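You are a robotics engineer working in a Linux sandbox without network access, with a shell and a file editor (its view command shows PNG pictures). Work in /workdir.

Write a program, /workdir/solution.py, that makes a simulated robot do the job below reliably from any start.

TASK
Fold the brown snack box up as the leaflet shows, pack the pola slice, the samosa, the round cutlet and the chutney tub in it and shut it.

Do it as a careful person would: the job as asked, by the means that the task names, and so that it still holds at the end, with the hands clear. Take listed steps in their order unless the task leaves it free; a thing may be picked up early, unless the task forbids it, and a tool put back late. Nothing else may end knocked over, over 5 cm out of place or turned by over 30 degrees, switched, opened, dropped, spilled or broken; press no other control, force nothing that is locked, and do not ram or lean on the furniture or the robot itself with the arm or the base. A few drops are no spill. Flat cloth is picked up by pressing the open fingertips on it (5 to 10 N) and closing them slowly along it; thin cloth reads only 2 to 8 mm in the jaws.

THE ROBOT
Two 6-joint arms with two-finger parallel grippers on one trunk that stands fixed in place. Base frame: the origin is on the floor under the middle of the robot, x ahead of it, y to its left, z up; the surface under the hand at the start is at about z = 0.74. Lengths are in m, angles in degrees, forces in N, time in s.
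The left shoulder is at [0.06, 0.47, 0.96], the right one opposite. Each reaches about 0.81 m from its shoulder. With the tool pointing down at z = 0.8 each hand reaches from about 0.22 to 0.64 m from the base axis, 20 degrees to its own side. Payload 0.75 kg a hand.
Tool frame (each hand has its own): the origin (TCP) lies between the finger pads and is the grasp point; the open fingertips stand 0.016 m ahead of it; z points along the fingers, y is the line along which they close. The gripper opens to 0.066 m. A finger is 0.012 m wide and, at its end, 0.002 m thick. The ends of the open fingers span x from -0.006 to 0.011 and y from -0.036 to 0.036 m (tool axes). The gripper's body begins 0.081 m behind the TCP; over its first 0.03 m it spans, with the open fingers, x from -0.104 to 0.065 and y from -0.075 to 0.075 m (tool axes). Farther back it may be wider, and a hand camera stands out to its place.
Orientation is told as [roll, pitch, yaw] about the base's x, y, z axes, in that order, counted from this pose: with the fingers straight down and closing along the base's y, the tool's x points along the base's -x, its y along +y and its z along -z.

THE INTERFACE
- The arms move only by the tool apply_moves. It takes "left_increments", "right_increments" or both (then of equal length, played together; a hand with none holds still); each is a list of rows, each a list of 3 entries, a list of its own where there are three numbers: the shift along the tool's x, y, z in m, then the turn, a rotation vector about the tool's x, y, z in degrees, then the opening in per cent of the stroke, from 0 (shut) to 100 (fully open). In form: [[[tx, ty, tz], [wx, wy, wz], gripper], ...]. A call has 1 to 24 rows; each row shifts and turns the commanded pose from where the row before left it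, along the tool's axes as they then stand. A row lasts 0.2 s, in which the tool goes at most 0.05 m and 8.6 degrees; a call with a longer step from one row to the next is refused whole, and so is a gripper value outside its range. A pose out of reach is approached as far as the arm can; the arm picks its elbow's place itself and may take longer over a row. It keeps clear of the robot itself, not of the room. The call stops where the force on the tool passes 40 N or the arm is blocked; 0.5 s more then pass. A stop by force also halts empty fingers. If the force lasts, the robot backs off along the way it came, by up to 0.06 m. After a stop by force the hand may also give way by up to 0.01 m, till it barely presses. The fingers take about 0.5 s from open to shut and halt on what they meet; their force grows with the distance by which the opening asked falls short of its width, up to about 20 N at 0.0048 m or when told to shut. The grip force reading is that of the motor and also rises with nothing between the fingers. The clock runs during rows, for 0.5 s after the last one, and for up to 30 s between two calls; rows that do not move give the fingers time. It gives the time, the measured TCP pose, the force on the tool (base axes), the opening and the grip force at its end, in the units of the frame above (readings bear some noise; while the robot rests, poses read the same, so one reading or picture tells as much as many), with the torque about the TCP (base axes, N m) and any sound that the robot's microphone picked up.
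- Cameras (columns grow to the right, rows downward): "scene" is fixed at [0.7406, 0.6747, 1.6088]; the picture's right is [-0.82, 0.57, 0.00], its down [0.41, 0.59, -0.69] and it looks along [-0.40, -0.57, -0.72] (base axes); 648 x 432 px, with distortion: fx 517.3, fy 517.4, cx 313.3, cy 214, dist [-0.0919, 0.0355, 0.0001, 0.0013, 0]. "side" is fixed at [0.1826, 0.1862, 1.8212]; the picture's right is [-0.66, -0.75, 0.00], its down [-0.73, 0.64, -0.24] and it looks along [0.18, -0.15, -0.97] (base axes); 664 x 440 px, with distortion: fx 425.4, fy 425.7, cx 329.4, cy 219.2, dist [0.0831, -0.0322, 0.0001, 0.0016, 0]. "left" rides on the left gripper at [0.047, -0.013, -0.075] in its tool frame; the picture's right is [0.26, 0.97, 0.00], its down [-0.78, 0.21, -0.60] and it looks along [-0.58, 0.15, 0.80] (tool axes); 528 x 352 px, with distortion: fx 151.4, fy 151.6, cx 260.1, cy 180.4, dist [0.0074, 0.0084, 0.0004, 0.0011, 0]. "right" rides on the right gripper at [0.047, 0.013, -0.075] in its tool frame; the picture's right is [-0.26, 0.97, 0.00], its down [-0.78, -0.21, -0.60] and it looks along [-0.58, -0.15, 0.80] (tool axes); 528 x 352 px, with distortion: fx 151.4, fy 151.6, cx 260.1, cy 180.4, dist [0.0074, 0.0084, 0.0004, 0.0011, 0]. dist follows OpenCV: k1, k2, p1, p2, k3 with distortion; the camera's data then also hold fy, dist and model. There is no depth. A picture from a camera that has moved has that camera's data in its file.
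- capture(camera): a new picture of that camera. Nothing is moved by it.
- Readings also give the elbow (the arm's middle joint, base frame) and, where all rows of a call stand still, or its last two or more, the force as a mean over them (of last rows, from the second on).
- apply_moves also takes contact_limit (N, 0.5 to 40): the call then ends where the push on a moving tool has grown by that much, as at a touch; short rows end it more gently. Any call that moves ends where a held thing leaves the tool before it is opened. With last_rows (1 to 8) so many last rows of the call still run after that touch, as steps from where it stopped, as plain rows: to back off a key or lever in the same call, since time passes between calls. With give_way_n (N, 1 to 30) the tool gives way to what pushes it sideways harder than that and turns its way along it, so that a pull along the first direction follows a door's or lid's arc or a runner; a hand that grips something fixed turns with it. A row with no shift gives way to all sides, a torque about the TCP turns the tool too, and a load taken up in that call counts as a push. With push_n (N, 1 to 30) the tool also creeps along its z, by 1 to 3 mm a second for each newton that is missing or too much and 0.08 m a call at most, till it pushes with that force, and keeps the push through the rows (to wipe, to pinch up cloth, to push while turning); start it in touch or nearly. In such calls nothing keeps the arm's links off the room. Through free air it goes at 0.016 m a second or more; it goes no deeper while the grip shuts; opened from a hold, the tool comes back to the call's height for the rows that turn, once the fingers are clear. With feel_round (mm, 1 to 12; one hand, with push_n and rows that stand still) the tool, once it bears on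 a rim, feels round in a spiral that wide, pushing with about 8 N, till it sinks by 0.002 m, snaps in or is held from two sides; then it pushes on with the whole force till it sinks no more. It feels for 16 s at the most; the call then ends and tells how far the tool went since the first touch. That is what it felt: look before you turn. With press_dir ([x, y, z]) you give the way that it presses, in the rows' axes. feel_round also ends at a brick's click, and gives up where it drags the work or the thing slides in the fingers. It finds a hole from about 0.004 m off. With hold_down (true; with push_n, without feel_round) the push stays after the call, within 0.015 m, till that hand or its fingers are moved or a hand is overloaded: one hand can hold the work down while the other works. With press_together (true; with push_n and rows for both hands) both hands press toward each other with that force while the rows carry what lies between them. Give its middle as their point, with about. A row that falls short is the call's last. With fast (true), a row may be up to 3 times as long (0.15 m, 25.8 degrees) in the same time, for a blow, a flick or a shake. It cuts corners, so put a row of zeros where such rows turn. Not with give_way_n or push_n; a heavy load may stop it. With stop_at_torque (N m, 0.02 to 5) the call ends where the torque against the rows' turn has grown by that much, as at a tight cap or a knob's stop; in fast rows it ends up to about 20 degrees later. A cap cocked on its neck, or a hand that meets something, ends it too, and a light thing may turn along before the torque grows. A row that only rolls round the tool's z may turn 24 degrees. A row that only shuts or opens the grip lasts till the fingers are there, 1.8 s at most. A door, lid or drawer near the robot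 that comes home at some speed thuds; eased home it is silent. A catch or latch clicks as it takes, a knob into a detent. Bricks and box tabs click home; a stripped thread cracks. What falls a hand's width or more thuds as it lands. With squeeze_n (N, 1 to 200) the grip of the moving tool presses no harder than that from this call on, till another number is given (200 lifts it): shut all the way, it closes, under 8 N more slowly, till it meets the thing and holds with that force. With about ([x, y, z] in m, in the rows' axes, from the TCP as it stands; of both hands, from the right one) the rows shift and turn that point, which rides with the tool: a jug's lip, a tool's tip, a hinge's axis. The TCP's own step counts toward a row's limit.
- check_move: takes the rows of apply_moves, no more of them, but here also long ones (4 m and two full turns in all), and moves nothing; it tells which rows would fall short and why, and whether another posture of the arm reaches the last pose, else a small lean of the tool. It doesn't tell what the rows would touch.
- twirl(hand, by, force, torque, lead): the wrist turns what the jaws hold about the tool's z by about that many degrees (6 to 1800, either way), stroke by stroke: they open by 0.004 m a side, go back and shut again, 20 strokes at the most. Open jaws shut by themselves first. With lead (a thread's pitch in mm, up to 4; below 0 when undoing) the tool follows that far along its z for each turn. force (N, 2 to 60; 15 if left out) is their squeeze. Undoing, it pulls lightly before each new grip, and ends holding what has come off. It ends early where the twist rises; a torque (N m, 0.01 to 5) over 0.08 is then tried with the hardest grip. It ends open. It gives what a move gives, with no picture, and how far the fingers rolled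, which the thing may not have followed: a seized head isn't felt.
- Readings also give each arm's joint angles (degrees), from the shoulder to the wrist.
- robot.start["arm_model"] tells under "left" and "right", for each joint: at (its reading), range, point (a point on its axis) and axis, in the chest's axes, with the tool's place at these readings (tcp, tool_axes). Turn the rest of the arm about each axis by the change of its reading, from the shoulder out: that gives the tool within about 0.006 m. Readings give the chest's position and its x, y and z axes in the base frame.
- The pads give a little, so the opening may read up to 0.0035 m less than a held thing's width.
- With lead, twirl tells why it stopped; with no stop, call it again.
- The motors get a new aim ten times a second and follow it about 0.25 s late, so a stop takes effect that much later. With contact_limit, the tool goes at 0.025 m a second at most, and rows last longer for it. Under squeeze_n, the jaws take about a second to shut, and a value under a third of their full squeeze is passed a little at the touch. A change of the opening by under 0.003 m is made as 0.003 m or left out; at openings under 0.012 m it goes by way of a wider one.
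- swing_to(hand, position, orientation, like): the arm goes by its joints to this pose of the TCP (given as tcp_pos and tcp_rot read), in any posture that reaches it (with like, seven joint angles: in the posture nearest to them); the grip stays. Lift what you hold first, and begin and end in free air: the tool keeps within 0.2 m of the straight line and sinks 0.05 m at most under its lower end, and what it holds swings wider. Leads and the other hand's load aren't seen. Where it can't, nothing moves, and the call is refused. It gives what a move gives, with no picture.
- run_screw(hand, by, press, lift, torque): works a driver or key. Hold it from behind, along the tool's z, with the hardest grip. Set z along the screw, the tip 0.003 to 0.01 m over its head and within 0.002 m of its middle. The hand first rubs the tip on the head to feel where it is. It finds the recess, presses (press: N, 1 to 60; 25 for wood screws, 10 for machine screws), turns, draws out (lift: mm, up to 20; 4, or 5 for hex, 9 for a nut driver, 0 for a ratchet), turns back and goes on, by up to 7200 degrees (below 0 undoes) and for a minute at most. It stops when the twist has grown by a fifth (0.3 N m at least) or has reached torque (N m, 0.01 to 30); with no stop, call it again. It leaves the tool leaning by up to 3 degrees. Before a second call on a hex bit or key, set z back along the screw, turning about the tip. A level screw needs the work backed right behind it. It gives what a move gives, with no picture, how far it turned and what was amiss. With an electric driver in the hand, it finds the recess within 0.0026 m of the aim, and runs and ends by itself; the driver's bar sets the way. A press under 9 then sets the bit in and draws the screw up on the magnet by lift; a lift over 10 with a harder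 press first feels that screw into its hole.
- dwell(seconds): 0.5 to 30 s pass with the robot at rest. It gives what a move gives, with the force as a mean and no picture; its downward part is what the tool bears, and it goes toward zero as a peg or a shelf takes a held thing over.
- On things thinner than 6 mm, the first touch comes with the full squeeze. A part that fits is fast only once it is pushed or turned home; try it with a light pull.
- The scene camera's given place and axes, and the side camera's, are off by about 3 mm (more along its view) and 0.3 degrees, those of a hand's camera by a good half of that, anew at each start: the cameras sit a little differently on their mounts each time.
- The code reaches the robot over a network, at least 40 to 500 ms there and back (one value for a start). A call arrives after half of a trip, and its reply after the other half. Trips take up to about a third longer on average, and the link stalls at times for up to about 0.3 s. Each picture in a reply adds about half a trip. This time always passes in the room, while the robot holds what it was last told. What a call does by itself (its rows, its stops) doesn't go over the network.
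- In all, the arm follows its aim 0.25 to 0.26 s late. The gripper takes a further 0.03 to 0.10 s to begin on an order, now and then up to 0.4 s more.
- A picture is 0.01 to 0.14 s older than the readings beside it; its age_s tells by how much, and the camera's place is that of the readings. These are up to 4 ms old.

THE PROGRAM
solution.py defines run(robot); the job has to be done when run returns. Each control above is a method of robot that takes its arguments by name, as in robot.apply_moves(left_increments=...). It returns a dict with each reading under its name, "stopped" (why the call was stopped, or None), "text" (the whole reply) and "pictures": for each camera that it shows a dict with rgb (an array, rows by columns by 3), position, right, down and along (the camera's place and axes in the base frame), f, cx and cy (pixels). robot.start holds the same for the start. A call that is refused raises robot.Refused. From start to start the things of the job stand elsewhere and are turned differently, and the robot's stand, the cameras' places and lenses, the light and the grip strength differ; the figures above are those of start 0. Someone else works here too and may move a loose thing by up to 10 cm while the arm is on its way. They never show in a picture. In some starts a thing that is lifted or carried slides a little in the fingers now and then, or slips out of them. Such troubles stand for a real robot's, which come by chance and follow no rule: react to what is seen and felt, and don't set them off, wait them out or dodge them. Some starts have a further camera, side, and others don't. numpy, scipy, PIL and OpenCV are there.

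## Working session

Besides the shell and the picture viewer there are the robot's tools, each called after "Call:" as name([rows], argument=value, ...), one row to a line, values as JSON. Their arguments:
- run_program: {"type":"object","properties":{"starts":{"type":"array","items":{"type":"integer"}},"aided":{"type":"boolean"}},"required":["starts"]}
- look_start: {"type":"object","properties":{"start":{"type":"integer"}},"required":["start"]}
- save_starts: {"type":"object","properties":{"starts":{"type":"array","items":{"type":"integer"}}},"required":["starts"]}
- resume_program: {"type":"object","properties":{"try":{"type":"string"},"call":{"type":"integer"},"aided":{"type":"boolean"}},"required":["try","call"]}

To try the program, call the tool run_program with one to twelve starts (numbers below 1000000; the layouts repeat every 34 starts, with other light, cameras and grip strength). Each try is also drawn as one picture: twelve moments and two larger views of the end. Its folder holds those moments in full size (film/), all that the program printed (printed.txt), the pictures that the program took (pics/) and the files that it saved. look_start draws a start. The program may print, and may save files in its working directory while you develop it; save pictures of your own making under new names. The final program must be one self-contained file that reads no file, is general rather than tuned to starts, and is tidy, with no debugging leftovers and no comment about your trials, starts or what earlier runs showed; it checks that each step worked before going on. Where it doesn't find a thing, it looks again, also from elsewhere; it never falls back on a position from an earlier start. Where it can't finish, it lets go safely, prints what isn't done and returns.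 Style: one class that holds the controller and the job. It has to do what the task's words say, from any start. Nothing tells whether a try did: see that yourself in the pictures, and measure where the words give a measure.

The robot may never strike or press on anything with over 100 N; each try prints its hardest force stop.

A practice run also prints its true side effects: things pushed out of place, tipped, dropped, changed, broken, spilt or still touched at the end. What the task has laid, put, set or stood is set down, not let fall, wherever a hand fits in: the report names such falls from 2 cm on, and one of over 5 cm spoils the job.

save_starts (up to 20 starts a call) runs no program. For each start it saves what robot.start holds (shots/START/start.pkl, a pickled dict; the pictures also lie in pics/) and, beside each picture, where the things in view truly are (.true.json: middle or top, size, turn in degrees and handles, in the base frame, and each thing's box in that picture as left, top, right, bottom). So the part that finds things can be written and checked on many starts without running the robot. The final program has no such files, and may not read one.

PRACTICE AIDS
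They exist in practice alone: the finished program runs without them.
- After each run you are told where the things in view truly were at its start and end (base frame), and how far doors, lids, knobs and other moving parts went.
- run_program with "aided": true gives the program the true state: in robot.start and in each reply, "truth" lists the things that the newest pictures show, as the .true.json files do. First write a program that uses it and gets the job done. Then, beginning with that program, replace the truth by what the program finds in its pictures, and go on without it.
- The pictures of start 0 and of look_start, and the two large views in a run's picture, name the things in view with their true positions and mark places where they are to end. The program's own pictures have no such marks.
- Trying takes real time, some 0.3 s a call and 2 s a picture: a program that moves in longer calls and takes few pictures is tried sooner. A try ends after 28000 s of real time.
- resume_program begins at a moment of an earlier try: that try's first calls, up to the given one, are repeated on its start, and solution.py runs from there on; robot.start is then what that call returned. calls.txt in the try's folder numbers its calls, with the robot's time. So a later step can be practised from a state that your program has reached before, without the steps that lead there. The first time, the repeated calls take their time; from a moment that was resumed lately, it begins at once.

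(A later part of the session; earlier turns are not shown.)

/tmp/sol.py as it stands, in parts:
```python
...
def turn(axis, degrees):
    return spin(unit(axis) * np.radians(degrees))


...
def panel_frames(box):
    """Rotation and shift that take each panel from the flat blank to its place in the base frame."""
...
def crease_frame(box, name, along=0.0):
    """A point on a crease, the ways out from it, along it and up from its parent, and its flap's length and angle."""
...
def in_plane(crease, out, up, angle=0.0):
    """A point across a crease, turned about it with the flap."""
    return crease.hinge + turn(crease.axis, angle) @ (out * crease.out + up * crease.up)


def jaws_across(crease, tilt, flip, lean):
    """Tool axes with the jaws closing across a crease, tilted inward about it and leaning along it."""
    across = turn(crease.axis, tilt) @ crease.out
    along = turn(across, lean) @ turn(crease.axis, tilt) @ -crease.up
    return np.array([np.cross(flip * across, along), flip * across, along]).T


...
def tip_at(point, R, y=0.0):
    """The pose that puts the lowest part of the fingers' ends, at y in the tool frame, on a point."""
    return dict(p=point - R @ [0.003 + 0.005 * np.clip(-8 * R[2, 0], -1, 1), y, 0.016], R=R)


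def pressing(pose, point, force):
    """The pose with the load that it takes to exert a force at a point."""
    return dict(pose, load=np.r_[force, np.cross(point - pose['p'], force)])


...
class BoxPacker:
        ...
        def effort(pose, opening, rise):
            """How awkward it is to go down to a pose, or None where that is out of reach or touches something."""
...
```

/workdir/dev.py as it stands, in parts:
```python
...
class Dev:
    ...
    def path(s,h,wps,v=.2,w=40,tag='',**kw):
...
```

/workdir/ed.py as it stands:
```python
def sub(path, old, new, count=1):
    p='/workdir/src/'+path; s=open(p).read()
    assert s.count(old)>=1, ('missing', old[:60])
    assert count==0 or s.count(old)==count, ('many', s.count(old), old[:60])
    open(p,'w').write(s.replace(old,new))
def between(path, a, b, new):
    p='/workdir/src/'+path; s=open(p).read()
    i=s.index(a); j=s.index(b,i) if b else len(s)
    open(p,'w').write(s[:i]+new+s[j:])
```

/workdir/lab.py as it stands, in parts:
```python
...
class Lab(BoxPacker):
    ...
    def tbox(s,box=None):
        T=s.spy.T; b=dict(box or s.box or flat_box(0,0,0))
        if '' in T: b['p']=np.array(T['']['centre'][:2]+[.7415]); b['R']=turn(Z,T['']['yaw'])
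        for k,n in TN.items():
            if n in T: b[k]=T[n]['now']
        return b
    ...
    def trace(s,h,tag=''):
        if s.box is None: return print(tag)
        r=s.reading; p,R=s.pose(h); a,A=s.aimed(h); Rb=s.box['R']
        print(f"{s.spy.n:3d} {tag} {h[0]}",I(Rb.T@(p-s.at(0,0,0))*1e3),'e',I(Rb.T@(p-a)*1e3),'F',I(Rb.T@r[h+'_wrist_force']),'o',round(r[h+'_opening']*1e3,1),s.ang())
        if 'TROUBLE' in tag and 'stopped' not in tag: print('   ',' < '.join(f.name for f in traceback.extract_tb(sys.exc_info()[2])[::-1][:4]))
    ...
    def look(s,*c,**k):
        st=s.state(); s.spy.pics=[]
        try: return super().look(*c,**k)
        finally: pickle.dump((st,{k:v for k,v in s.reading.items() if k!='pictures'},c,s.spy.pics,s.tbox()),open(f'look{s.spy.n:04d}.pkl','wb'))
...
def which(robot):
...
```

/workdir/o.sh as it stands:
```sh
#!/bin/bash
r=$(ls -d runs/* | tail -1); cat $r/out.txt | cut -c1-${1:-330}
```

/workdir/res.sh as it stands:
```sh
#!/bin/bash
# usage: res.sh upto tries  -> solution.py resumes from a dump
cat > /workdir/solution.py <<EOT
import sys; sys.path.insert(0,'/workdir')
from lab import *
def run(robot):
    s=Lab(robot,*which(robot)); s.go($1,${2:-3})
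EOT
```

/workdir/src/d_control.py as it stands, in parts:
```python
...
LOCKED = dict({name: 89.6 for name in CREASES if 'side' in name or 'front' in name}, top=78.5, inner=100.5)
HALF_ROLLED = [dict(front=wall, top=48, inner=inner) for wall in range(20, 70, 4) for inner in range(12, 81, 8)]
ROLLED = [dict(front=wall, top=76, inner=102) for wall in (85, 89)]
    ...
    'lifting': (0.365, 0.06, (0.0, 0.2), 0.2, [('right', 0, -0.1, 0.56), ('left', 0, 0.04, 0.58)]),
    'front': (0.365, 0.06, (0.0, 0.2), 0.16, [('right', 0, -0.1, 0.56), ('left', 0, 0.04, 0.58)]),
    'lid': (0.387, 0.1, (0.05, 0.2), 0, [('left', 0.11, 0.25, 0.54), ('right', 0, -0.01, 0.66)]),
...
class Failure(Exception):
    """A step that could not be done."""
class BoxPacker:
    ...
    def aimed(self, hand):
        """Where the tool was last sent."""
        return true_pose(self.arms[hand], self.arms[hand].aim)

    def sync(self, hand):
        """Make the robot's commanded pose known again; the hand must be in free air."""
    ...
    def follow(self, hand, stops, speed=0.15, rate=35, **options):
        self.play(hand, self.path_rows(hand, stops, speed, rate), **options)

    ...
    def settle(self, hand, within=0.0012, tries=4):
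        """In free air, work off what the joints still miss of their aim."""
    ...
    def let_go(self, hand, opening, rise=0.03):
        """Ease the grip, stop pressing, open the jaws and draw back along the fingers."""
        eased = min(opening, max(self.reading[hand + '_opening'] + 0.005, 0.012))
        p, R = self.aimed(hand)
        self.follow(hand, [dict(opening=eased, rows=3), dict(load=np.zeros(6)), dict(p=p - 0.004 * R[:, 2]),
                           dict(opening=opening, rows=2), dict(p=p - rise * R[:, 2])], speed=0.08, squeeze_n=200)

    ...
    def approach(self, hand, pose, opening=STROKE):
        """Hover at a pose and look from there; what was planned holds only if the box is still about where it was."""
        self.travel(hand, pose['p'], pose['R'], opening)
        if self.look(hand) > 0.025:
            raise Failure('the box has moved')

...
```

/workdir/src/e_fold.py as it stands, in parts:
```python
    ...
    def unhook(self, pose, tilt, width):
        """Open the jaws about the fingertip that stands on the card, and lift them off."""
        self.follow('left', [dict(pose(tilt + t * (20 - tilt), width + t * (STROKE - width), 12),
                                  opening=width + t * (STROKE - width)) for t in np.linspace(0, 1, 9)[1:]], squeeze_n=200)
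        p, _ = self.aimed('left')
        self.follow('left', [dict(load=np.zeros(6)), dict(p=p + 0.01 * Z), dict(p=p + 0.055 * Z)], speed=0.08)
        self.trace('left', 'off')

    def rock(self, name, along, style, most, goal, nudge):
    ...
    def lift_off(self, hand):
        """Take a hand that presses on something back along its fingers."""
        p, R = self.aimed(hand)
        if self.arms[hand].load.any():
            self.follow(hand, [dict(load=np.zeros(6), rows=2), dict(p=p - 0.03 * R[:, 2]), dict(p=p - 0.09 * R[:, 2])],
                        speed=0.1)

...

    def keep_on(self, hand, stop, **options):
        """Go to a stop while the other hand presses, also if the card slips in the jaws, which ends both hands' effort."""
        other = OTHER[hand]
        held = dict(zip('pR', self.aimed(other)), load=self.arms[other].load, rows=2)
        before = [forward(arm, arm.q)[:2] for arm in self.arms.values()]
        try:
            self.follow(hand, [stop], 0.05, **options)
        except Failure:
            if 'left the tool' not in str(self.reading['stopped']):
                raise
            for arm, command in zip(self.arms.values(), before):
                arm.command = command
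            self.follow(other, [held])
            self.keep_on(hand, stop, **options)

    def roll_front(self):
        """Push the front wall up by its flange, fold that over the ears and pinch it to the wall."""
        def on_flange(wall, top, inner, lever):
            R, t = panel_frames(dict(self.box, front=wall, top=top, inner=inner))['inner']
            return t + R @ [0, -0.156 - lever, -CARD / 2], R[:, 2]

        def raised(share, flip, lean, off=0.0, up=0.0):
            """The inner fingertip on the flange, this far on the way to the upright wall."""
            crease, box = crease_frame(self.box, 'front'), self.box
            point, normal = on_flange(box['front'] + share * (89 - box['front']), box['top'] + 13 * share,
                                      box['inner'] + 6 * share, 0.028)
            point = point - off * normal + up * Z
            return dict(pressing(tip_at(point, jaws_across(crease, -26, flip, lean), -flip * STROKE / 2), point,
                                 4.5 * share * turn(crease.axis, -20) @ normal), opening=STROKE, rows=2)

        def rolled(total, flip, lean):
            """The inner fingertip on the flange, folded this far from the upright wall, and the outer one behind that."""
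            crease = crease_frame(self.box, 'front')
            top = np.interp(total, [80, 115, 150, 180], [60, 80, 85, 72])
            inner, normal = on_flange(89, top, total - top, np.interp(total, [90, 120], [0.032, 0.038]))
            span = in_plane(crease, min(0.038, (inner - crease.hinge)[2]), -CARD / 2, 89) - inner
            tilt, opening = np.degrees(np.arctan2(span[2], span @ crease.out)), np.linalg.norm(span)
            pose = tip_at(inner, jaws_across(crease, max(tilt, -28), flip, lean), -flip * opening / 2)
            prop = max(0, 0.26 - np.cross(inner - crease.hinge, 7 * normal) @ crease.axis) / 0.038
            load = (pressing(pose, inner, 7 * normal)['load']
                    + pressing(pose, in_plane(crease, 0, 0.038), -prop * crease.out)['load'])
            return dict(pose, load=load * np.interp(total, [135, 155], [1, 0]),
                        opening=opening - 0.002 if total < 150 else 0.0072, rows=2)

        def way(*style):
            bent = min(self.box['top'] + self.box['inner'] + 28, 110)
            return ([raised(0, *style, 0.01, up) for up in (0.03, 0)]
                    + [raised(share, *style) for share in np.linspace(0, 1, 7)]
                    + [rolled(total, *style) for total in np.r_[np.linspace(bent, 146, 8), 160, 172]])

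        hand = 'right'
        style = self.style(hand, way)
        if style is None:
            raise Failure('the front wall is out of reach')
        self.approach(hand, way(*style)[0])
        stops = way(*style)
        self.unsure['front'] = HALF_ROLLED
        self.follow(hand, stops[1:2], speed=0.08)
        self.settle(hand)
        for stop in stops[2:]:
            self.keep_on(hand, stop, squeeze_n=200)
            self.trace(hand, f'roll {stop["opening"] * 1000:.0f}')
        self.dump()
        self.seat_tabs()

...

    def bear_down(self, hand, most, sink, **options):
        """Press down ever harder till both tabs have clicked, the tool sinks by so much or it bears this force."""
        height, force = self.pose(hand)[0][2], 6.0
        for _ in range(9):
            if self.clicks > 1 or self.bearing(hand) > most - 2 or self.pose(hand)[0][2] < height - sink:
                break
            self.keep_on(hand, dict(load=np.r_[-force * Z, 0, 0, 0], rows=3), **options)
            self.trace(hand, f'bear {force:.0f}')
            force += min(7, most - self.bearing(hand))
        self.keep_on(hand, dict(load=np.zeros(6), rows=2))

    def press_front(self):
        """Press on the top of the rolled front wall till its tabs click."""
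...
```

Call:
resume_program(try="runs/109_start17", call=335, aided=true)

```text
start 17: the program ran to its end; ended at 652 s after 31 calls; force stops 0; side effects: none; picture: runs/113_start17/film.png
truly, at the start (base frame, m): brown snack box middle [0.393, 0.122, 0.741], turned 32.0 degrees; pola slice middle [0.539, -0.193, 0.761], turned -101.0 degrees; brown snack box inside top [0.392, 0.124, 0.743], turned 32.0 degrees; samosa middle [0.458, -0.177, 0.759], turned -101.0 degrees; round cutlet middle [0.375, -0.16, 0.759], turned 79.0 degrees; chutney tub middle [0.294, -0.144, 0.761], turned -101.0 degrees; small white board middle [0.416, -0.169, 0.745], turned -101.0 degrees; brown snack box left front ear middle [0.358, -0.05, 0.741], turned to -0.0 degrees (shut 90.0, open 0.0); brown snack box left side middle [0.291, 0.058, 0.741], turned to 0.0 degrees (shut 90.0, open 0.0); brown snack box back wall middle [0.327, 0.229, 0.741], turned to -0.0 degrees (shut 90.0, open 0.0); brown snack box left back ear middle [0.225, 0.165, 0.741], turned to 0.0 degrees (shut 90.0, open 0.0); brown snack box inner wall middle [0.488, -0.031, 0.741], turned to 0.0 degrees (shut 90.0, open 0.0); brown snack box wall top middle [0.474, -0.008, 0.741], turned to -0.0 degrees (shut 90.0, open 0.0); brown snack box front wall middle [0.46, 0.015, 0.741], turned to -0.0 degrees (shut 90.0, open 0.0); brown snack box right side middle [0.496, 0.186, 0.741], turned to 0.0 degrees (shut 90.0, open 0.0); brown snack box right back ear middle [0.429, 0.292, 0.741], turned to 0.0 degrees (shut 90.0, open 0.0)
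truly, at the end (base frame, m): brown snack box middle [0.373, 0.094, 0.741], turned 0.0 degrees; pola slice middle [0.539, -0.193, 0.761], turned -101.0 degrees; brown snack box inside top [0.373, 0.095, 0.743], turned 0.0 degrees; samosa middle [0.458, -0.178, 0.759], turned -101.0 degrees; round cutlet middle [0.375, -0.161, 0.759], turned 79.0 degrees; chutney tub middle [0.294, -0.145, 0.761], turned -101.0 degrees; brown snack box inner wall middle [0.373, -0.014, 0.795], turned to 48.8 degrees (shut 90.0, open 0.0); brown snack box wall top middle [0.373, -0.037, 0.782], turned to 55.3 degrees (shut 90.0, open 0.0); brown snack box front wall middle [0.373, -0.023, 0.76], turned to 51.5 degrees (shut 90.0, open 0.0); brown snack box left back ear middle [0.301, 0.192, 0.767], turned to 89.5 degrees (shut 90.0, open 0.0); brown snack box back wall middle [0.373, 0.219, 0.742], turned to 0.2 degrees (shut 90.0, open 0.0); brown snack box right back ear middle [0.443, 0.193, 0.767], turned to 87.6 degrees (shut 90.0, open 0.0); brown snack box right front ear middle [0.441, -0.007, 0.767], turned to 85.8 degrees (shut 90.0, open 0.0); brown snack box left side middle [0.274, 0.094, 0.766], turned to 86.1 degrees (shut 90.0, open 0.0); brown snack box right side middle [0.47, 0.094, 0.766], turned to 86.7 degrees (shut 90.0, open 0.0); brown snack box lid middle [0.373, 0.34, 0.742], turned to -0.2 degrees (shut 90.0, open 0.0)
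truly, parts that move: brown snack box left front ear turns from 90 (shut) to 0 (open) degrees: -0 at the start, -0 to 98.8 on the way, 87.7 at the end; brown snack box left side turns from 90 (shut) to 0 (open) degrees: 0 at the start, 0 to 90.3 on the way, 86.1 at the end; brown snack box back wall turns from 90 (shut) to 0 (open) degrees: -0 at the start, -0 to 0.2 on the way, 0.2 at the end; brown snack box left back ear turns from 90 (shut) to 0 (open) degrees: 0 at the start, 0 to 89.5 on the way, 89.5 at the end; brown snack box inner wall turns from 90 (shut) to 0 (open) degrees: 0 at the start, 0 to 98.8 on the way, 48.8 at the end; brown snack box wall top turns from 90 (shut) to 0 (open) degrees: -0 at the start, -0 to 97.2 on the way, 55.3 at the end; brown snack box front wall turns from 90 (shut) to 0 (open) degrees: -0 at the start, -0 to 90.6 on the way, 51.5 at the end; brown snack box right side turns from 90 (shut) to 0 (open) degrees: 0 at the start, 0 to 90 on the way, 86.7 at the end
```

```bash
cd /workdir; ./o.sh 130 | head -70
```

```text
== locking the front wall
338 FIT 70 0.89 d 0,0 -0.5 
342 roll 66 r 3,-183,60 e 0,-1,-1 F -3,-4,2 o 65.5 inner=15
343 roll 66 r 3,-171,66 e 0,-1,-1 F -3,-4,1 o 65.5 front=44 top=45
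344 roll 66 r 2,-156,70 e -1,1,-1 F -3,-5,2 o 65.4 front=54 top=48 inner=17
345 roll 66 r 1,-143,71 e -2,1,-1 F -3,-5,1 o 65.4 front=62 top=51 inner=18
346 roll 66 r 0,-129,69 e -3,2,-1 F -3,-5,1 o 65.4 front=70 top=55 inner=20 ffe=87
347 roll 66 r 0,-117,65 e -3,1,-2 F -2,-5,2 o 65.4 front=78 top=59 inner=21 fs=85 ffe=88
348 roll 66 r -1,-106,58 e -4,0,-3 F -3,-5,3 o 65.5 front=85 top=64 inner=23 nfe=89 ffe=89
349 roll 40 r -1,-94,55 e -4,-4,-7 F -4,-7,6 o 41.3 top=73 inner=28 fs=87 nfe=94 ffe=98
350 roll 40 r -1,-90,55 e -4,-2,-6 F -4,-5,6 o 40.6 front=90 inner=30 ns=88 fs=89 nfe=99 ffe=103
351 roll 40 r -1,-88,50 e -4,-3,-8 F -4,-6,5 o 40.5 front=91 top=82 nfe=93 ffe=91
352 roll 40 r 0,-85,49 e -3,-2,-6 F -3,-6,3 o 40.6 top=87 ns=89 ffe=90
353 roll 39 r 1,-84,44 e -2,-1,-5 F 1,2,5 o 40.6 top=91 inner=33
354 roll 36 r 1,-86,40 e -2,-2,-4 F -1,0,6 o 35.6 top=96 inner=36 ns=90 fs=90
355 roll 33 r 2,-88,33 e -1,-2,-7 F 2,5,1 o 33.0 inner=46 nfe=92
356 roll 28 r 3,-90,33 e 0,-2,-3 F 1,2,-1 o 27.9 inner=52
357 roll 7 r 3,-94,33 e 0,-2,1 F 2,2,3 o 20.3 front=89 top=95 inner=64 nfe=90
358 roll 7 r 3,-95,33 e 0,1,3 F 3,5,2 o 18.9 top=89 inner=73 ns=89
dump 358 step 5 real 17s
359 lift 0 r 3,-95,33 e 0,1,4 F 3,4,1 o 18.6 top=88 inner=74
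360 lift 7 r 3,-96,33 e 0,0,3 F 3,3,-3 o 16.8 top=82 inner=84 fs=89
361 lift 13 r 3,-97,34 e 0,-1,4 F 0,-2,-6 o 13.4 front=90 top=72 inner=99 ns=88 T=372,94,0
362 off r 2,-97,101 e -1,-1,-4 F 0,0,-2 o 65.9 front=52 top=55 inner=49 ns=86 fs=87 nfe=88 ffe=86 T=373,94,0
365 FIT 291 0.83 d -2,-1 0.1 front=52/52 top=49/55! inner=53/49
366 TROUBLE the tabs of the front wall have not clicked l -3,97,92 e -2,0,-2 F 3,-2,-3 o 40.0 
    lock_front < attempt
GAVE UP
```

```bash
cd /workdir; cat > solution.py <<'EOF'
import sys; sys.path.insert(0,'/workdir')
from lab import *
def run(robot):
    s=Lab(robot,*which(robot)); h='right'
    c=crease_frame(s.box,'front'); p,R=s.aimed(h); piv=p+0.004*R[:,2]
    def tl(a,**k):
        T=turn(c.axis,a); return dict(p=piv+T@(p-piv),R=T@R,**k)
    s.keep_on(h,dict(opening=0.026,rows=2),squeeze_n=200); s.trace(h,'open')
    s.keep_on(h,tl(9,rows=3)); s.trace(h,'tilt')
    s.keep_on(h,dict(opening=0,rows=3)); s.trace(h,'shut')
    for a in (6,3,0,-3,0,3,6,9,12):
        s.keep_on(h,tl(a,rows=2)); s.trace(h,f'tilt {a}')
    s.let_go(h,STROKE,0.075); s.trace(h,'off')
EOF
```

```text
(no output)
```

Call:
resume_program(try="runs/113_start17", call=358, aided=true)

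```text
start 17: the program crashed; ended at 651 s after 11 calls; force stops 0; side effects: snack box is still touched; snack box front is still touched; snack box inner is still touched; picture: runs/114_start17/film.png
truly, at the start (base frame, m): brown snack box middle [0.393, 0.122, 0.741], turned 32.0 degrees; pola slice middle [0.539, -0.193, 0.761], turned -101.0 degrees; brown snack box inside top [0.392, 0.124, 0.743], turned 32.0 degrees; samosa middle [0.458, -0.177, 0.759], turned -101.0 degrees; round cutlet middle [0.375, -0.16, 0.759], turned 79.0 degrees; chutney tub middle [0.294, -0.144, 0.761], turned -101.0 degrees; small white board middle [0.416, -0.169, 0.745], turned -101.0 degrees; brown snack box left front ear middle [0.358, -0.05, 0.741], turned to -0.0 degrees (shut 90.0, open 0.0); brown snack box left side middle [0.291, 0.058, 0.741], turned to 0.0 degrees (shut 90.0, open 0.0); brown snack box back wall middle [0.327, 0.229, 0.741], turned to -0.0 degrees (shut 90.0, open 0.0); brown snack box left back ear middle [0.225, 0.165, 0.741], turned to 0.0 degrees (shut 90.0, open 0.0); brown snack box inner wall middle [0.488, -0.031, 0.741], turned to 0.0 degrees (shut 90.0, open 0.0); brown snack box wall top middle [0.474, -0.008, 0.741], turned to -0.0 degrees (shut 90.0, open 0.0); brown snack box front wall middle [0.46, 0.015, 0.741], turned to -0.0 degrees (shut 90.0, open 0.0); brown snack box right side middle [0.496, 0.186, 0.741], turned to 0.0 degrees (shut 90.0, open 0.0); brown snack box right back ear middle [0.429, 0.292, 0.741], turned to 0.0 degrees (shut 90.0, open 0.0)
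truly, at the end (base frame, m): brown snack box middle [0.372, 0.094, 0.741], turned 0.0 degrees; pola slice middle [0.539, -0.193, 0.761], turned -101.0 degrees; brown snack box inside top [0.372, 0.095, 0.743], turned 0.0 degrees; samosa middle [0.458, -0.178, 0.759], turned -101.0 degrees; round cutlet middle [0.375, -0.161, 0.759], turned 79.0 degrees; chutney tub middle [0.294, -0.145, 0.761], turned -101.0 degrees; brown snack box inner wall middle [0.372, -0.001, 0.767], turned to 101.2 degrees (shut 90.0, open 0.0); brown snack box front wall middle [0.372, -0.008, 0.766], turned to 90.5 degrees (shut 90.0, open 0.0); brown snack box wall top middle [0.372, -0.004, 0.79], turned to 79.3 degrees (shut 90.0, open 0.0); brown snack box left front ear middle [0.305, -0.004, 0.766], turned to 90.0 degrees (shut 90.0, open 0.0); brown snack box back wall middle [0.373, 0.219, 0.741], turned to 0.2 degrees (shut 90.0, open 0.0); brown snack box left back ear middle [0.302, 0.192, 0.766], turned to 89.5 degrees (shut 90.0, open 0.0); brown snack box right back ear middle [0.443, 0.193, 0.766], turned to 87.6 degrees (shut 90.0, open 0.0); brown snack box left side middle [0.275, 0.094, 0.766], turned to 88.8 degrees (shut 90.0, open 0.0); brown snack box right side middle [0.469, 0.094, 0.766], turned to 88.8 degrees (shut 90.0, open 0.0); small white board middle [0.416, -0.17, 0.745], turned -101.0 degrees
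truly, parts that move: brown snack box left front ear turns from 90 (shut) to 0 (open) degrees: -0 at the start, -0 to 98.8 on the way, 90 at the end; brown snack box left side turns from 90 (shut) to 0 (open) degrees: 0 at the start, 0 to 90.3 on the way, 88.8 at the end; brown snack box back wall turns from 90 (shut) to 0 (open) degrees: -0 at the start, -0 to 0.2 on the way, 0.2 at the end; brown snack box left back ear turns from 90 (shut) to 0 (open) degrees: 0 at the start, 0 to 89.5 on the way, 89.5 at the end; brown snack box inner wall turns from 90 (shut) to 0 (open) degrees: 0 at the start, 0 to 111.2 on the way, 101.2 at the end; brown snack box wall top turns from 90 (shut) to 0 (open) degrees: -0 at the start, -0 to 97.2 on the way, 79.3 at the end; brown snack box front wall turns from 90 (shut) to 0 (open) degrees: -0 at the start, -0 to 90.6 on the way, 90.5 at the end; brown snack box right side turns from 90 (shut) to 0 (open) degrees: 0 at the start, 0 to 90 on the way, 88.8 at the end
Traceback (most recent call last):
  File "solution.py", line 12, in run
    s.keep_on(h,tl(a,rows=2)); s.trace(h,f'tilt {a}')
    ~~~~~~~~~^^^^^^^^^^^^^^^^
  File "ALL", line 1419, in keep_on
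  File "ALL", line 846, in follow
  File "ALL", line 840, in path_rows
lab.Failure: the right arm cannot reach [0.371 0.002 0.77 ]
```

```bash
cd /workdir; ./o.sh 130 | head -70
```

```text
359 open r 2,-94,34 e -1,2,4 F 0,3,-1 o 26.0 inner=66
360 tilt r 2,-91,33 e -1,4,3 F -3,-6,2 o 26.0 top=92 inner=65
361 shut r 3,-93,34 e 0,2,4 F -5,-10,4 o 18.2 front=91 top=77 inner=89 nfe=92 ffe=92
362 tilt 6 r 3,-98,34 e 0,-2,4 F -6,-11,-2 o 8.8 top=70 inner=110 fs=89 nfe=90 ffe=90 T=372,94,0
363 tilt 3 r 3,-99,34 e 0,-3,4 F 1,0,6 o 8.4 
364 tilt 0 r 3,-99,34 e 0,-3,4 F 1,0,6 o 8.3 
365 tilt -3 r 3,-100,34 e 0,-4,4 F 1,0,6 o 8.3 inner=111
366 tilt 0 r 3,-99,34 e 0,-3,4 F -8,-11,8 o 8.3 top=72 inner=109
367 tilt 3 r 3,-98,34 e 0,-3,4 F -6,-12,6 o 8.4 top=75 inner=105
368 tilt 6 r 3,-98,33 e 0,-2,3 F -6,-11,6 o 9.0 top=78 inner=103
369 tilt 9 r 3,-97,33 e 0,-2,3 F -7,-12,5 o 9.7 top=79 inner=101
```

```bash
cd /workdir; cat > solution.py <<'EOF'
import sys; sys.path.insert(0,'/workdir')
from lab import *
def run(robot):
    s=Lab(robot,'113_start17',358); h='right'
    t=s.tbox(); s.box['p']=t['p']+s.bias; s.box['R']=t['R']
    s.sync(h); s.arms[h].opening=0; s.trace(h,'sync')
    c=crease_frame(s.box,'front'); p,R=s.aimed(h); piv=p+0.004*R[:,2]
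    def tl(a,**k):
        T=turn(c.axis,a); return dict(p=piv+T@(p-piv),R=T@R,**k)
    for a in (-3,-6,-3,0,3,6,8):
        s.keep_on(h,tl(a,rows=2),squeeze_n=200); s.trace(h,f'tilt {a}')
    s.bear_down(h,28,0.004)
    s.let_go(h,STROKE,0.075); s.trace(h,'off')
    s.unsure['front']=HALF_ROLLED+ROLLED
    s.look(h)
    if s.box['front']>84:
        s.lift_off('left'); s.press_front(); s.trace(h,'end')
EOF
```

```text
(no output)
```

Call:
resume_program(try="runs/112_start17", call=410, aided=true)

```text
start 17: the program crashed; ended at 732 s after 13 calls; force stops 0; side effects: snack box is still touched; snack box front is still touched; snack box inner is still touched; picture: runs/115_start17/film.png
truly, at the start (base frame, m): brown snack box middle [0.393, 0.122, 0.741], turned 32.0 degrees; pola slice middle [0.539, -0.193, 0.761], turned -101.0 degrees; brown snack box inside top [0.392, 0.124, 0.743], turned 32.0 degrees; samosa middle [0.458, -0.177, 0.759], turned -101.0 degrees; round cutlet middle [0.375, -0.16, 0.759], turned 79.0 degrees; chutney tub middle [0.294, -0.144, 0.761], turned -101.0 degrees; small white board middle [0.416, -0.169, 0.745], turned -101.0 degrees; brown snack box left front ear middle [0.358, -0.05, 0.741], turned to -0.0 degrees (shut 90.0, open 0.0); brown snack box left side middle [0.291, 0.058, 0.741], turned to 0.0 degrees (shut 90.0, open 0.0); brown snack box back wall middle [0.327, 0.229, 0.741], turned to -0.0 degrees (shut 90.0, open 0.0); brown snack box left back ear middle [0.225, 0.165, 0.741], turned to 0.0 degrees (shut 90.0, open 0.0); brown snack box inner wall middle [0.488, -0.031, 0.741], turned to 0.0 degrees (shut 90.0, open 0.0); brown snack box wall top middle [0.474, -0.008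, 0.741], turned to -0.0 degrees (shut 90.0, open 0.0); brown snack box front wall middle [0.46, 0.015, 0.741], turned to -0.0 degrees (shut 90.0, open 0.0); brown snack box right side middle [0.496, 0.186, 0.741], turned to 0.0 degrees (shut 90.0, open 0.0); brown snack box right back ear middle [0.429, 0.292, 0.741], turned to 0.0 degrees (shut 90.0, open 0.0)
truly, at the end (base frame, m): brown snack box middle [0.376, 0.101, 0.741], turned 2.0 degrees; pola slice middle [0.539, -0.193, 0.761], turned -101.0 degrees; brown snack box inside top [0.376, 0.103, 0.743], turned 2.0 degrees; samosa middle [0.458, -0.178, 0.759], turned -101.0 degrees; round cutlet middle [0.375, -0.161, 0.759], turned 79.0 degrees; chutney tub middle [0.294, -0.145, 0.761], turned -101.0 degrees; brown snack box wall top middle [0.379, 0.003, 0.791], turned to 63.3 degrees (shut 90.0, open 0.0); brown snack box inner wall middle [0.379, 0.006, 0.769], turned to 116.4 degrees (shut 90.0, open 0.0); brown snack box front wall middle [0.379, 0.0, 0.766], turned to 90.5 degrees (shut 90.0, open 0.0); brown snack box left front ear middle [0.311, 0.001, 0.766], turned to 90.0 degrees (shut 90.0, open 0.0); brown snack box back wall middle [0.372, 0.227, 0.741], turned to 0.1 degrees (shut 90.0, open 0.0); brown snack box left back ear middle [0.302, 0.197, 0.766], turned to 89.4 degrees (shut 90.0, open 0.0); brown snack box right back ear middle [0.443, 0.202, 0.766], turned to 87.5 degrees (shut 90.0, open 0.0); brown snack box left side middle [0.279, 0.098, 0.766], turned to 88.3 degrees (shut 90.0, open 0.0); brown snack box right side middle [0.473, 0.104, 0.766], turned to 88.3 degrees (shut 90.0, open 0.0); small white board middle [0.416, -0.17, 0.745], turned -101.0 degrees
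truly, parts that move: brown snack box left front ear turns from 90 (shut) to 0 (open) degrees: -0 at the start, -0 to 97.7 on the way, 90 at the end; brown snack box left side turns from 90 (shut) to 0 (open) degrees: 0 at the start, 0 to 88.3 on the way, 88.3 at the end; brown snack box back wall turns from 90 (shut) to 0 (open) degrees: -0 at the start, -0 to 0.2 on the way, 0.1 at the end; brown snack box left back ear turns from 90 (shut) to 0 (open) degrees: 0 at the start, 0 to 89.5 on the way, 89.4 at the end; brown snack box inner wall turns from 90 (shut) to 0 (open) degrees: 0 at the start, 0 to 118.9 on the way, 116.4 at the end; brown snack box wall top turns from 90 (shut) to 0 (open) degrees: -0 at the start, -0 to 70.4 on the way, 63.3 at the end; brown snack box front wall turns from 90 (shut) to 0 (open) degrees: -0 at the start, -0 to 90.8 on the way, 90.5 at the end; brown snack box right side turns from 90 (shut) to 0 (open) degrees: 0 at the start, 0 to 88.4 on the way, 88.3 at the end
Traceback (most recent call last):
  File "solution.py", line 13, in run
    s.let_go(h,STROKE,0.075); s.trace(h,'off')
    ~~~~~~~~^^^^^^^^^^^^^^^^
  File "ALL", line 942, in let_go
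  File "ALL", line 846, in follow
  File "ALL", line 840, in path_rows
lab.Failure: the right arm cannot reach [0.379 0.016 0.854]
```

```bash
cd /workdir; ./o.sh 130 | head -70
```

```text
359 sync r 4,-100,40 e 0,0,0 F -4,-5,-1 o 8.3 front=90 top=68 inner=112 ns=88 fs=88 T=376,101,2
360 tilt -3 r 4,-100,40 e 0,0,0 F 4,6,0 o 8.4 top=64 inner=115
361 tilt -6 r 4,-101,40 e 0,-1,0 F 5,6,1 o 9.0 top=60 inner=119
362 tilt -3 r 4,-100,40 e 0,0,0 F -4,-7,3 o 8.4 
363 tilt 0 r 4,-100,40 e 0,0,0 F -3,-7,1 o 8.1 top=62 inner=118
364 tilt 3 r 4,-99,40 e 0,0,0 F -5,-7,2 o 8.3 
365 tilt 6 r 4,-98,40 e 0,1,0 F -5,-8,1 o 8.5 top=63 inner=117
366 tilt 8 r 4,-98,40 e 0,1,0 F -5,-9,0 o 9.1 
367 bear 6 r 4,-98,40 e 0,1,0 F -3,-6,6 o 9.1 
368 bear 13 r 4,-98,40 e 0,1,0 F -3,-5,14 o 9.1 
369 bear 20 r 4,-98,40 e 0,1,0 F 1,-1,22 o 9.1 
370 bear 26 r 4,-98,40 e 0,1,0 F -1,-4,26 o 9.1 
```

```bash
cd /workdir; cat > /tmp/e.py <<'EOF'
from ed import *
between('e_fold.py', "    def roll_front(self):", "    def bear_down", '''    def roll_front(self):
        """Push the front wall up by its flange and fold that in over the ears."""
        def on_flange(wall, top, inner, lever):
            R, t = panel_frames(dict(self.box, front=wall, top=top, inner=inner))['inner']
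            return t + R @ [0, -0.156 - lever, -CARD / 2], R[:, 2]

        def raised(share, flip, lean, off=0.0, up=0.0):
            """The inner fingertip on the flange, this far on the way to the upright wall."""
            crease, box = crease_frame(self.box, 'front'), self.box
            point, normal = on_flange(box['front'] + share * (89 - box['front']), box['top'] + 13 * share,
                                      box['inner'] + 6 * share, 0.023)
            point = point - off * normal + up * Z
            return dict(pressing(tip_at(point, jaws_across(crease, -26, flip, lean), -flip * STROKE / 2), point,
                                 5 * share * turn(crease.axis, -20) @ normal), opening=STROKE, rows=2)

        def rolled(total, flip, lean):
            """The inner fingertip on the flange, folded this far from the upright wall, and the outer one behind that.

            It begins close to the wall, so that the crease below the narrow top yields first."""
            crease = crease_frame(self.box, 'front')
            top, lever = np.interp(total, [80, 125], [60, 92]), np.interp(total, [120, 146], [0.024, 0.036])
            inner, normal = on_flange(89, top, total - top, lever)
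            span = in_plane(crease, min(0.038, (inner - crease.hinge)[2]), -CARD / 2, 89) - inner
            tilt, opening = np.degrees(np.arctan2(span[2], span @ crease.out)), np.linalg.norm(span)
            pose = tip_at(inner, jaws_across(crease, max(tilt, -28), flip, lean), -flip * opening / 2)
            force = np.interp(total, [135, 155], [1, 0]) * 0.26 / (lever + 0.005) * normal
            prop = max(0, 0.2 - np.cross(inner - crease.hinge, force) @ crease.axis) / 0.038
            load = (pressing(pose, inner, force)['load']
                    + pressing(pose, in_plane(crease, 0, 0.038), -prop * crease.out)['load'])
            return dict(pose, load=load, opening=opening - 0.002, rows=2)

        def way(*style):
            bent = min(self.box['top'] + self.box['inner'] + 28, 120)
            return ([raised(0, *style, 0.01, up) for up in (0.03, 0)]
                    + [raised(share, *style) for share in np.linspace(0, 1, 7)]
                    + [rolled(total, *style) for total in np.linspace(bent, 146, 8)])

        hand = 'right'
        style = self.style(hand, lambda *style: way(*style) + [self.astride_front(8, *style), self.astride_front(0, *style),
                                                               self.astride_front(0, *style, 0.06)])
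        if style is None:
            raise Failure('the front wall is out of reach')
        self.approach(hand, way(*style)[0])
        stops = way(*style)
        self.unsure['front'] = HALF_ROLLED
        self.follow(hand, stops[1:2], speed=0.08)
        self.settle(hand)
        for stop in stops[2:]:
            self.keep_on(hand, stop, squeeze_n=200)
            self.trace(hand, f'roll {stop["opening"] * 1000:.0f}')
        self.seat_tabs(style)

    def astride_front(self, tilt, flip, lean, up=0.0):
        """The jaws on both sides of the rolled front wall, tilted inward."""
        crease = crease_frame(self.box, 'front')
        R = jaws_across(crease, tilt, flip, lean)
        return dict(tip_at(in_plane(crease, -0.0045, 0.033 + up) + 0.015 * R[:, 2], R), load=np.zeros(6), rows=2)

    def seat_tabs(self, style):
        """Pinch the rolled wall shut. Tilting the jaws outward eases its tabs over the base, and back drags them down."""
        hand = 'right'
        for _ in range(3):
            for stop in (dict(self.astride_front(8, *style), opening=0.024, rows=3), dict(opening=0, rows=3),
                         dict(self.astride_front(-3, *style), rows=6)):
                self.keep_on(hand, stop, squeeze_n=200)
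                self.trace(hand, 'pinch')
            if self.reading[hand + '_opening'] < 0.0105:
                self.unsure['front'] = HALF_ROLLED + ROLLED
                self.keep_on(hand, dict(self.astride_front(8, *style), rows=6))
                self.trace(hand, 'seat')
                self.bear_down(hand, 25, 0.004)
                break
        self.follow(hand, [dict(opening=0.03, rows=3), self.astride_front(0, *style),
                           dict(self.astride_front(0, *style, 0.02), opening=STROKE), self.astride_front(0, *style, 0.06)],
                    speed=0.08)
        self.trace(hand, 'off')
        if self.clicks:
            self.box, self.unsure = dict(self.box, **LOCKED), {}
        self.look(hand)

''')
sub('d_control.py', "'front': (0.365, 0.06, (0.0, 0.2), 0.16, [('right', 0, -0.1, 0.56)", "'front': (0.365, 0.06, (0.0, 0.2), 0.16, [('right', 0, -0.1, 0.555)")
EOF
python3 /tmp/e.py; ./res.sh 8 2
```

```text
(no output)
```

Call:
resume_program(try="runs/109_start17", call=335, aided=true)

```text
start 17: the program ran to its end; ended at 751 s after 94 calls; force stops 0; side effects: none; picture: runs/116_start17/film.png
truly, at the start (base frame, m): brown snack box middle [0.393, 0.122, 0.741], turned 32.0 degrees; pola slice middle [0.539, -0.193, 0.761], turned -101.0 degrees; brown snack box inside top [0.392, 0.124, 0.743], turned 32.0 degrees; samosa middle [0.458, -0.177, 0.759], turned -101.0 degrees; round cutlet middle [0.375, -0.16, 0.759], turned 79.0 degrees; chutney tub middle [0.294, -0.144, 0.761], turned -101.0 degrees; small white board middle [0.416, -0.169, 0.745], turned -101.0 degrees; brown snack box left front ear middle [0.358, -0.05, 0.741], turned to -0.0 degrees (shut 90.0, open 0.0); brown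 snack box left side middle [0.291, 0.058, 0.741], turned to 0.0 degrees (shut 90.0, open 0.0); brown snack box back wall middle [0.327, 0.229, 0.741], turned to -0.0 degrees (shut 90.0, open 0.0); brown snack box left back ear middle [0.225, 0.165, 0.741], turned to 0.0 degrees (shut 90.0, open 0.0); brown snack box inner wall middle [0.488, -0.031, 0.741], turned to 0.0 degrees (shut 90.0, open 0.0); brown snack box wall top middle [0.474, -0.008, 0.741], turned to -0.0 degrees (shut 90.0, open 0.0); brown snack box front wall middle [0.46, 0.015, 0.741], turned to -0.0 degrees (shut 90.0, open 0.0); brown snack box right side middle [0.496, 0.186, 0.741], turned to 0.0 degrees (shut 90.0, open 0.0); brown snack box right back ear middle [0.429, 0.292, 0.741], turned to 0.0 degrees (shut 90.0, open 0.0)
truly, at the end (base frame, m): brown snack box middle [0.375, 0.099, 0.741], turned 2.0 degrees; pola slice middle [0.539, -0.193, 0.761], turned -101.0 degrees; brown snack box inside top [0.375, 0.1, 0.743], turned 2.0 degrees; samosa middle [0.458, -0.178, 0.759], turned -101.0 degrees; round cutlet middle [0.375, -0.161, 0.759], turned 79.0 degrees; chutney tub middle [0.294, -0.145, 0.761], turned -101.0 degrees; brown snack box inner wall middle [0.378, -0.012, 0.801], turned to 31.1 degrees (shut 90.0, open 0.0); brown snack box wall top middle [0.379, -0.031, 0.783], turned to 58.0 degrees (shut 90.0, open 0.0); brown snack box front wall middle [0.379, -0.018, 0.761], turned to 52.1 degrees (shut 90.0, open 0.0); brown snack box right back ear middle [0.443, 0.2, 0.767], turned to 87.5 degrees (shut 90.0, open 0.0); brown snack box left back ear middle [0.301, 0.195, 0.767], turned to 89.4 degrees (shut 90.0, open 0.0); brown snack box back wall middle [0.371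, 0.224, 0.742], turned to 0.1 degrees (shut 90.0, open 0.0); brown snack box left front ear middle [0.309, -0.003, 0.767], turned to 87.7 degrees (shut 90.0, open 0.0); brown snack box right front ear middle [0.447, 0.0, 0.767], turned to 85.8 degrees (shut 90.0, open 0.0); brown snack box right side middle [0.473, 0.102, 0.766], turned to 86.7 degrees (shut 90.0, open 0.0); brown snack box left side middle [0.277, 0.096, 0.766], turned to 86.1 degrees (shut 90.0, open 0.0)
truly, parts that move: brown snack box left front ear turns from 90 (shut) to 0 (open) degrees: -0 at the start, -0 to 99.6 on the way, 87.7 at the end; brown snack box left side turns from 90 (shut) to 0 (open) degrees: 0 at the start, 0 to 91.1 on the way, 86.1 at the end; brown snack box back wall turns from 90 (shut) to 0 (open) degrees: -0 at the start, -0 to 0.2 on the way, 0.1 at the end; brown snack box left back ear turns from 90 (shut) to 0 (open) degrees: 0 at the start, 0 to 89.5 on the way, 89.4 at the end; brown snack box inner wall turns from 90 (shut) to 0 (open) degrees: 0 at the start, 0 to 58.6 on the way, 31.1 at the end; brown snack box wall top turns from 90 (shut) to 0 (open) degrees: -0 at the start, -0 to 98.8 on the way, 58 at the end; brown snack box front wall turns from 90 (shut) to 0 (open) degrees: -0 at the start, -0 to 90.6 on the way, 52.1 at the end; brown snack box right side turns from 90 (shut) to 0 (open) degrees: 0 at the start, 0 to 90.3 on the way, 86.7 at the end
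```

```bash
cd /workdir; ./o.sh 130 | grep -vE " (curl|touch|anchor|dwell) " | head -110
```

```text
== locking the front wall
338 FIT 68 0.85 d 0,1 -0.4 
341 roll 66 r 3,-184,54 e 0,-2,-1 F -2,-5,1 o 65.5 inner=15
342 roll 66 r 3,-173,61 e 0,-1,-1 F -3,-5,0 o 65.4 front=44
343 roll 66 r 2,-160,65 e -1,0,-2 F -2,-5,1 o 65.4 front=54 top=47 inner=16
344 roll 66 r 1,-146,67 e -2,1,-2 F -2,-5,1 o 65.4 front=64 top=51 inner=18
345 roll 66 r 0,-134,66 e -3,0,-2 F -2,-5,2 o 65.4 front=72 top=55 inner=19 ffe=87
346 roll 66 r 0,-123,62 e -3,0,-3 F -3,-6,2 o 65.4 front=81 top=58 fs=85 ffe=88
347 roll 66 r -1,-113,56 e -4,-1,-4 F -2,-5,4 o 65.5 front=89 top=63 inner=23 nfe=92 ffe=93
348 roll 33 r -1,-99,54 e -4,-3,-8 F -3,-5,8 o 33.5 front=87 top=75 inner=29 ns=88 fs=88 nfe=98 ffe=98
   !! 349 apply_moves stopped in row 2 (right hand): the held thing left the tool; the commanded pose is now the measured one []
351 roll 32 r 7,-95,67 e 4,-1,7 F -4,-6,3 o 30.5 front=88 top=64 inner=22 ns=87 nfe=90 ffe=89 T=372,94,0
352 roll 30 r 8,-94,59 e 5,-2,0 F -2,-4,4 o 30.5 front=87 top=81 inner=28 ns=88
353 roll 29 r 8,-91,58 e 5,-1,1 F -4,-6,5 o 30.4 front=88 top=85 ffe=90
354 roll 28 r 8,-88,56 e 5,1,1 F -4,-8,4 o 28.6 front=91 top=89 inner=31 ns=89 nfe=93 ffe=93
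355 roll 29 r 9,-87,55 e 6,1,6 F -9,-14,9 o 28.7 fs=89 T=373,94,0
356 roll 29 r 10,-88,50 e 7,0,7 F 0,-1,10 o 28.8 top=92 inner=39
357 roll 27 r 10,-87,49 e 7,1,13 F -3,-11,10 o 29.1 top=93 T=373,95,0
   !! 358 apply_moves stopped in row 3 (right hand): the held thing left the tool; the commanded pose is now the measured one []
360 pinch r 12,-92,59 e 9,5,24 F 6,9,4 o 22.8 front=87 top=87 nfe=89 ffe=89 T=373,96,1
361 pinch r 12,-93,60 e 9,3,24 F 2,1,3 o 11.1 front=91 top=98 inner=59 ns=90 fs=90 nfe=92 ffe=91
362 pinch r 12,-96,61 e 9,1,26 F 1,2,8 o 9.9 inner=52
363 seat r 12,-93,61 e 9,3,26 F -4,-8,9 o 9.9 top=99 inner=57
364 bear 6 r 12,-93,61 e 9,3,26 F -1,-3,15 o 9.9 nfe=91
365 bear 13 r 12,-94,61 e 9,3,26 F -1,-5,20 o 9.9 ffe=90
366 bear 18 r 12,-94,61 e 9,3,26 F 4,4,26 o 9.9 
368 off r 6,-94,106 e 3,3,10 F 0,0,-2 o 65.9 front=52 top=58 inner=31 ns=86 fs=87 nfe=88 ffe=86
371 FIT 302 0.82 d -1,0 -0.3 front=52/52 top=47/58! inner=43/31!
372 TROUBLE the tabs of the front wall have not clicked l 2,93,100 e 3,-1,6 F 3,-2,-2 o 40.0 T=374,96,1
    lock_front < attempt
384 FIT 360 0.82 d -1,0 -0.3 front=51/52 top=48/58! inner=44/31!
386 FIT 80 0.66 d -2,0 -0.2 top=48/58! inner=44/31!
388 hold l 1,48,17 e 1,1,-1 F 1,0,27 o 40.0 
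392 FIT 104 0.86 d -1,0 -0.5 top=47/58! inner=43/31!
397 roll 66 r -2,-151,60 e 1,-1,-1 F -4,-5,1 o 65.9 T=374,95,1
398 roll 66 r -2,-145,60 e 1,-2,-1 F -3,-4,2 o 65.9 front=57 top=62
399 roll 66 r -2,-137,59 e 1,-2,0 F -2,-5,1 o 65.9 front=64 top=64
400 roll 66 r -3,-130,56 e 0,-2,-2 F -3,-4,3 o 65.9 front=68 top=69 inner=33
401 roll 66 r -3,-124,53 e 0,-2,-2 F -3,-4,3 o 65.9 front=74 top=72 nfe=92 ffe=89
402 roll 66 r -3,-117,50 e 0,-1,-1 F -4,-5,5 o 65.9 front=81 inner=34 ns=88 nfe=100 ffe=97
403 roll 66 r -3,-114,43 e 0,-3,-4 F -2,-3,4 o 65.9 top=80 inner=40 ns=91 fs=90 nfe=93 ffe=90
404 roll 28 r -5,-93,49 e -2,-4,-7 F -3,-4,4 o 28.3 front=87 top=88 inner=49 ns=90 nfe=89
405 roll 28 r -4,-92,47 e -1,-3,-7 F -2,-4,3 o 27.6 top=91 inner=48
406 roll 29 r -4,-91,46 e -1,-3,-5 F -5,-8,5 o 28.0 top=92
407 roll 29 r -4,-90,44 e -1,-2,-4 F -1,0,4 o 28.1 front=90 nfe=92 ffe=92
408 roll 29 r -3,-90,43 e 0,-2,-3 F -3,-6,5 o 27.9 
409 roll 29 r -3,-90,40 e 0,-2,-2 F 1,2,6 o 28.0 top=94
410 roll 28 r -3,-89,40 e 0,-1,0 F 0,-3,5 o 28.1 
   !! 411 apply_moves stopped in row 2 (right hand): the held thing left the tool; the commanded pose is now the measured one []
413 roll 27 r -2,-86,41 e 1,3,4 F -3,-10,-3 o 27.2 top=93 inner=50 nfe=91 ffe=91 T=374,100,1
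   !! 414 apply_moves stopped in row 2 (right hand): the held thing left the tool; the commanded pose is now the measured one []
416 pinch r 1,-89,63 e 4,8,27 F -3,-7,4 o 25.2 front=86 top=79 inner=40 ns=88 fs=88 nfe=89 ffe=89 T=374,101,2
417 pinch r 1,-90,66 e 4,7,31 F -2,-4,7 o 0.0 front=84 top=84 inner=34 ns=89 fs=89 T=374,100,2
418 pinch r 1,-90,66 e 4,7,30 F 3,5,5 o 0.0 
419 seat r 2,-89,66 e 5,8,31 F -4,-5,7 o 0.0 front=80 top=79 T=375,100,2
420 bear 6 r 1,-89,66 e 4,8,31 F 3,6,13 o 0.0 
421 bear 13 r 1,-89,66 e 4,8,30 F 3,6,17 o 0.0 top=80 inner=36
422 bear 20 r 1,-89,65 e 4,8,30 F 0,-2,22 o 0.0 
423 bear 23 r 1,-89,65 e 4,8,30 F 3,5,25 o 0.0 
425 off r 0,-92,113 e 3,5,17 F 1,0,-2 o 65.9 front=52 top=58 inner=31 ns=86 fs=87 nfe=88 ffe=86
428 FIT 295 0.84 d -2,-1 -0.2 front=51/52 top=49/58! inner=44/31!
429 TROUBLE the tabs of the front wall have not clicked l 3,89,100 e 2,-2,6 F 3,-3,-2 o 40.0 T=375,99,2
    lock_front < attempt
GAVE UP
```

```bash
cd /workdir; cat > /tmp/e.py <<'EOF'
from ed import *
between('e_fold.py', "    def keep_on(self", "    def astride_front", '''    def keep_on(self, hand, stop, **options):
        """Go to a stop while the other hand presses, also if the card slips in the jaws, which ends both hands' effort."""
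        before = {each: dict(zip('pR', self.aimed(each)), load=arm.load, opening=arm.opening, rows=2)
                  for each, arm in self.arms.items()}
        for tries_left in (2, 1, 0):
            try:
                return self.follow(hand, [{**before[hand], **stop}], 0.05, **options)
            except Failure:
                if not (tries_left and 'left the tool' in str(self.reading['stopped'])):
                    raise
            self.sync(OTHER[hand])
            self.follow(OTHER[hand], [before[OTHER[hand]]])
            self.sync(hand)

    def roll_front(self):
        """Push the front wall up by its flange and fold that in over the ears.

        A first stroke close to the wall bends the crease below the narrow top, a second one that of the flange."""
        def on_flange(wall, top, inner, lever):
            R, t = panel_frames(dict(self.box, front=wall, top=top, inner=inner))['inner']
            return t + R @ [0, -0.156 - lever, -CARD / 2], R[:, 2]

        def raised(share, flip, lean, off=0.0, up=0.0):
            """The inner fingertip on the flange, this far on the way to the upright wall."""
            crease, box = crease_frame(self.box, 'front'), self.box
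            point, normal = on_flange(box['front'] + share * (89 - box['front']), box['top'] + 13 * share,
                                      box['inner'] + 6 * share, 0.023)
            point = point - off * normal + up * Z
            return dict(pressing(tip_at(point, jaws_across(crease, -26, flip, lean), -flip * 0.027), point,
                                 5 * share * turn(crease.axis, -20) @ normal), opening=0.054)

        def rolled(total, lever, force, flip, lean):
            """The inner fingertip on the flange, folded this far from the upright wall, and the outer one behind that."""
            crease, top = crease_frame(self.box, 'front'), np.interp(total, [80, 125], [60, 92])
            inner, normal = on_flange(89, top, total - top, lever)
            span = in_plane(crease, min(0.038, (inner - crease.hinge)[2]), -CARD / 2, 89) - inner
            tilt = max(-26, np.degrees(np.arctan2(span[2], span @ crease.out)))
            opening = np.linalg.norm(span) + np.interp(total, [122, 130], [0.008, 0])
            pose = tip_at(inner, jaws_across(crease, tilt, flip, lean), -flip * opening / 2)
            prop = (total > 126) * max(0, 0.24 - np.cross(inner - crease.hinge, force * normal) @ crease.axis) / 0.038
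            load = (pressing(pose, inner, force * normal)['load']
                    + pressing(pose, in_plane(crease, 0, 0.038), -prop * crease.out)['load'])
            return dict(pose, load=load, opening=opening - 0.0025)

        def way(*style):
            free = self.box['top'] + self.box['inner']
            first, second = np.minimum([free + 28, free + 62], [125, 146]), min(free + 30, 125)
            return ([raised(0, *style, 0.01, up) for up in (0.03, 0)]
                    + [raised(share, *style) for share in np.linspace(0, 1, 7)]
                    + [rolled(total, 0.023, 8, *style) for total in np.linspace(*first, 4)]
                    + [rolled(second, lever, 3, *style) for lever in (0.025, 0.036)]
                    + [rolled(total, 0.037, np.interp(total, [135, 155], [6, 0]), *style)
                       for total in np.linspace(second, 146, 7)[1:]])

        hand = 'right'
        style = self.style(hand, lambda *style: way(*style) + [self.astride_front(8, *style), self.astride_front(0, *style),
                                                               self.astride_front(0, *style, 0.06)])
        if style is None:
            raise Failure('the front wall is out of reach')
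        self.approach(hand, way(*style)[0])
        stops = way(*style)
        self.unsure['front'] = HALF_ROLLED
        self.follow(hand, stops[1:2], speed=0.08)
        self.settle(hand)
        for stop in stops[2:]:
            self.keep_on(hand, stop, squeeze_n=200)
            self.trace(hand, f'roll {stop["opening"] * 1000:.0f}')
        self.seat_tabs(style)

''')
sub('e_fold.py', "load=np.zeros(6), rows=2)\n\n    def seat_tabs", "load=np.zeros(6))\n\n    def seat_tabs")
EOF
python3 /tmp/e.py; ./res.sh 6 1
```

```text
(no output)
```

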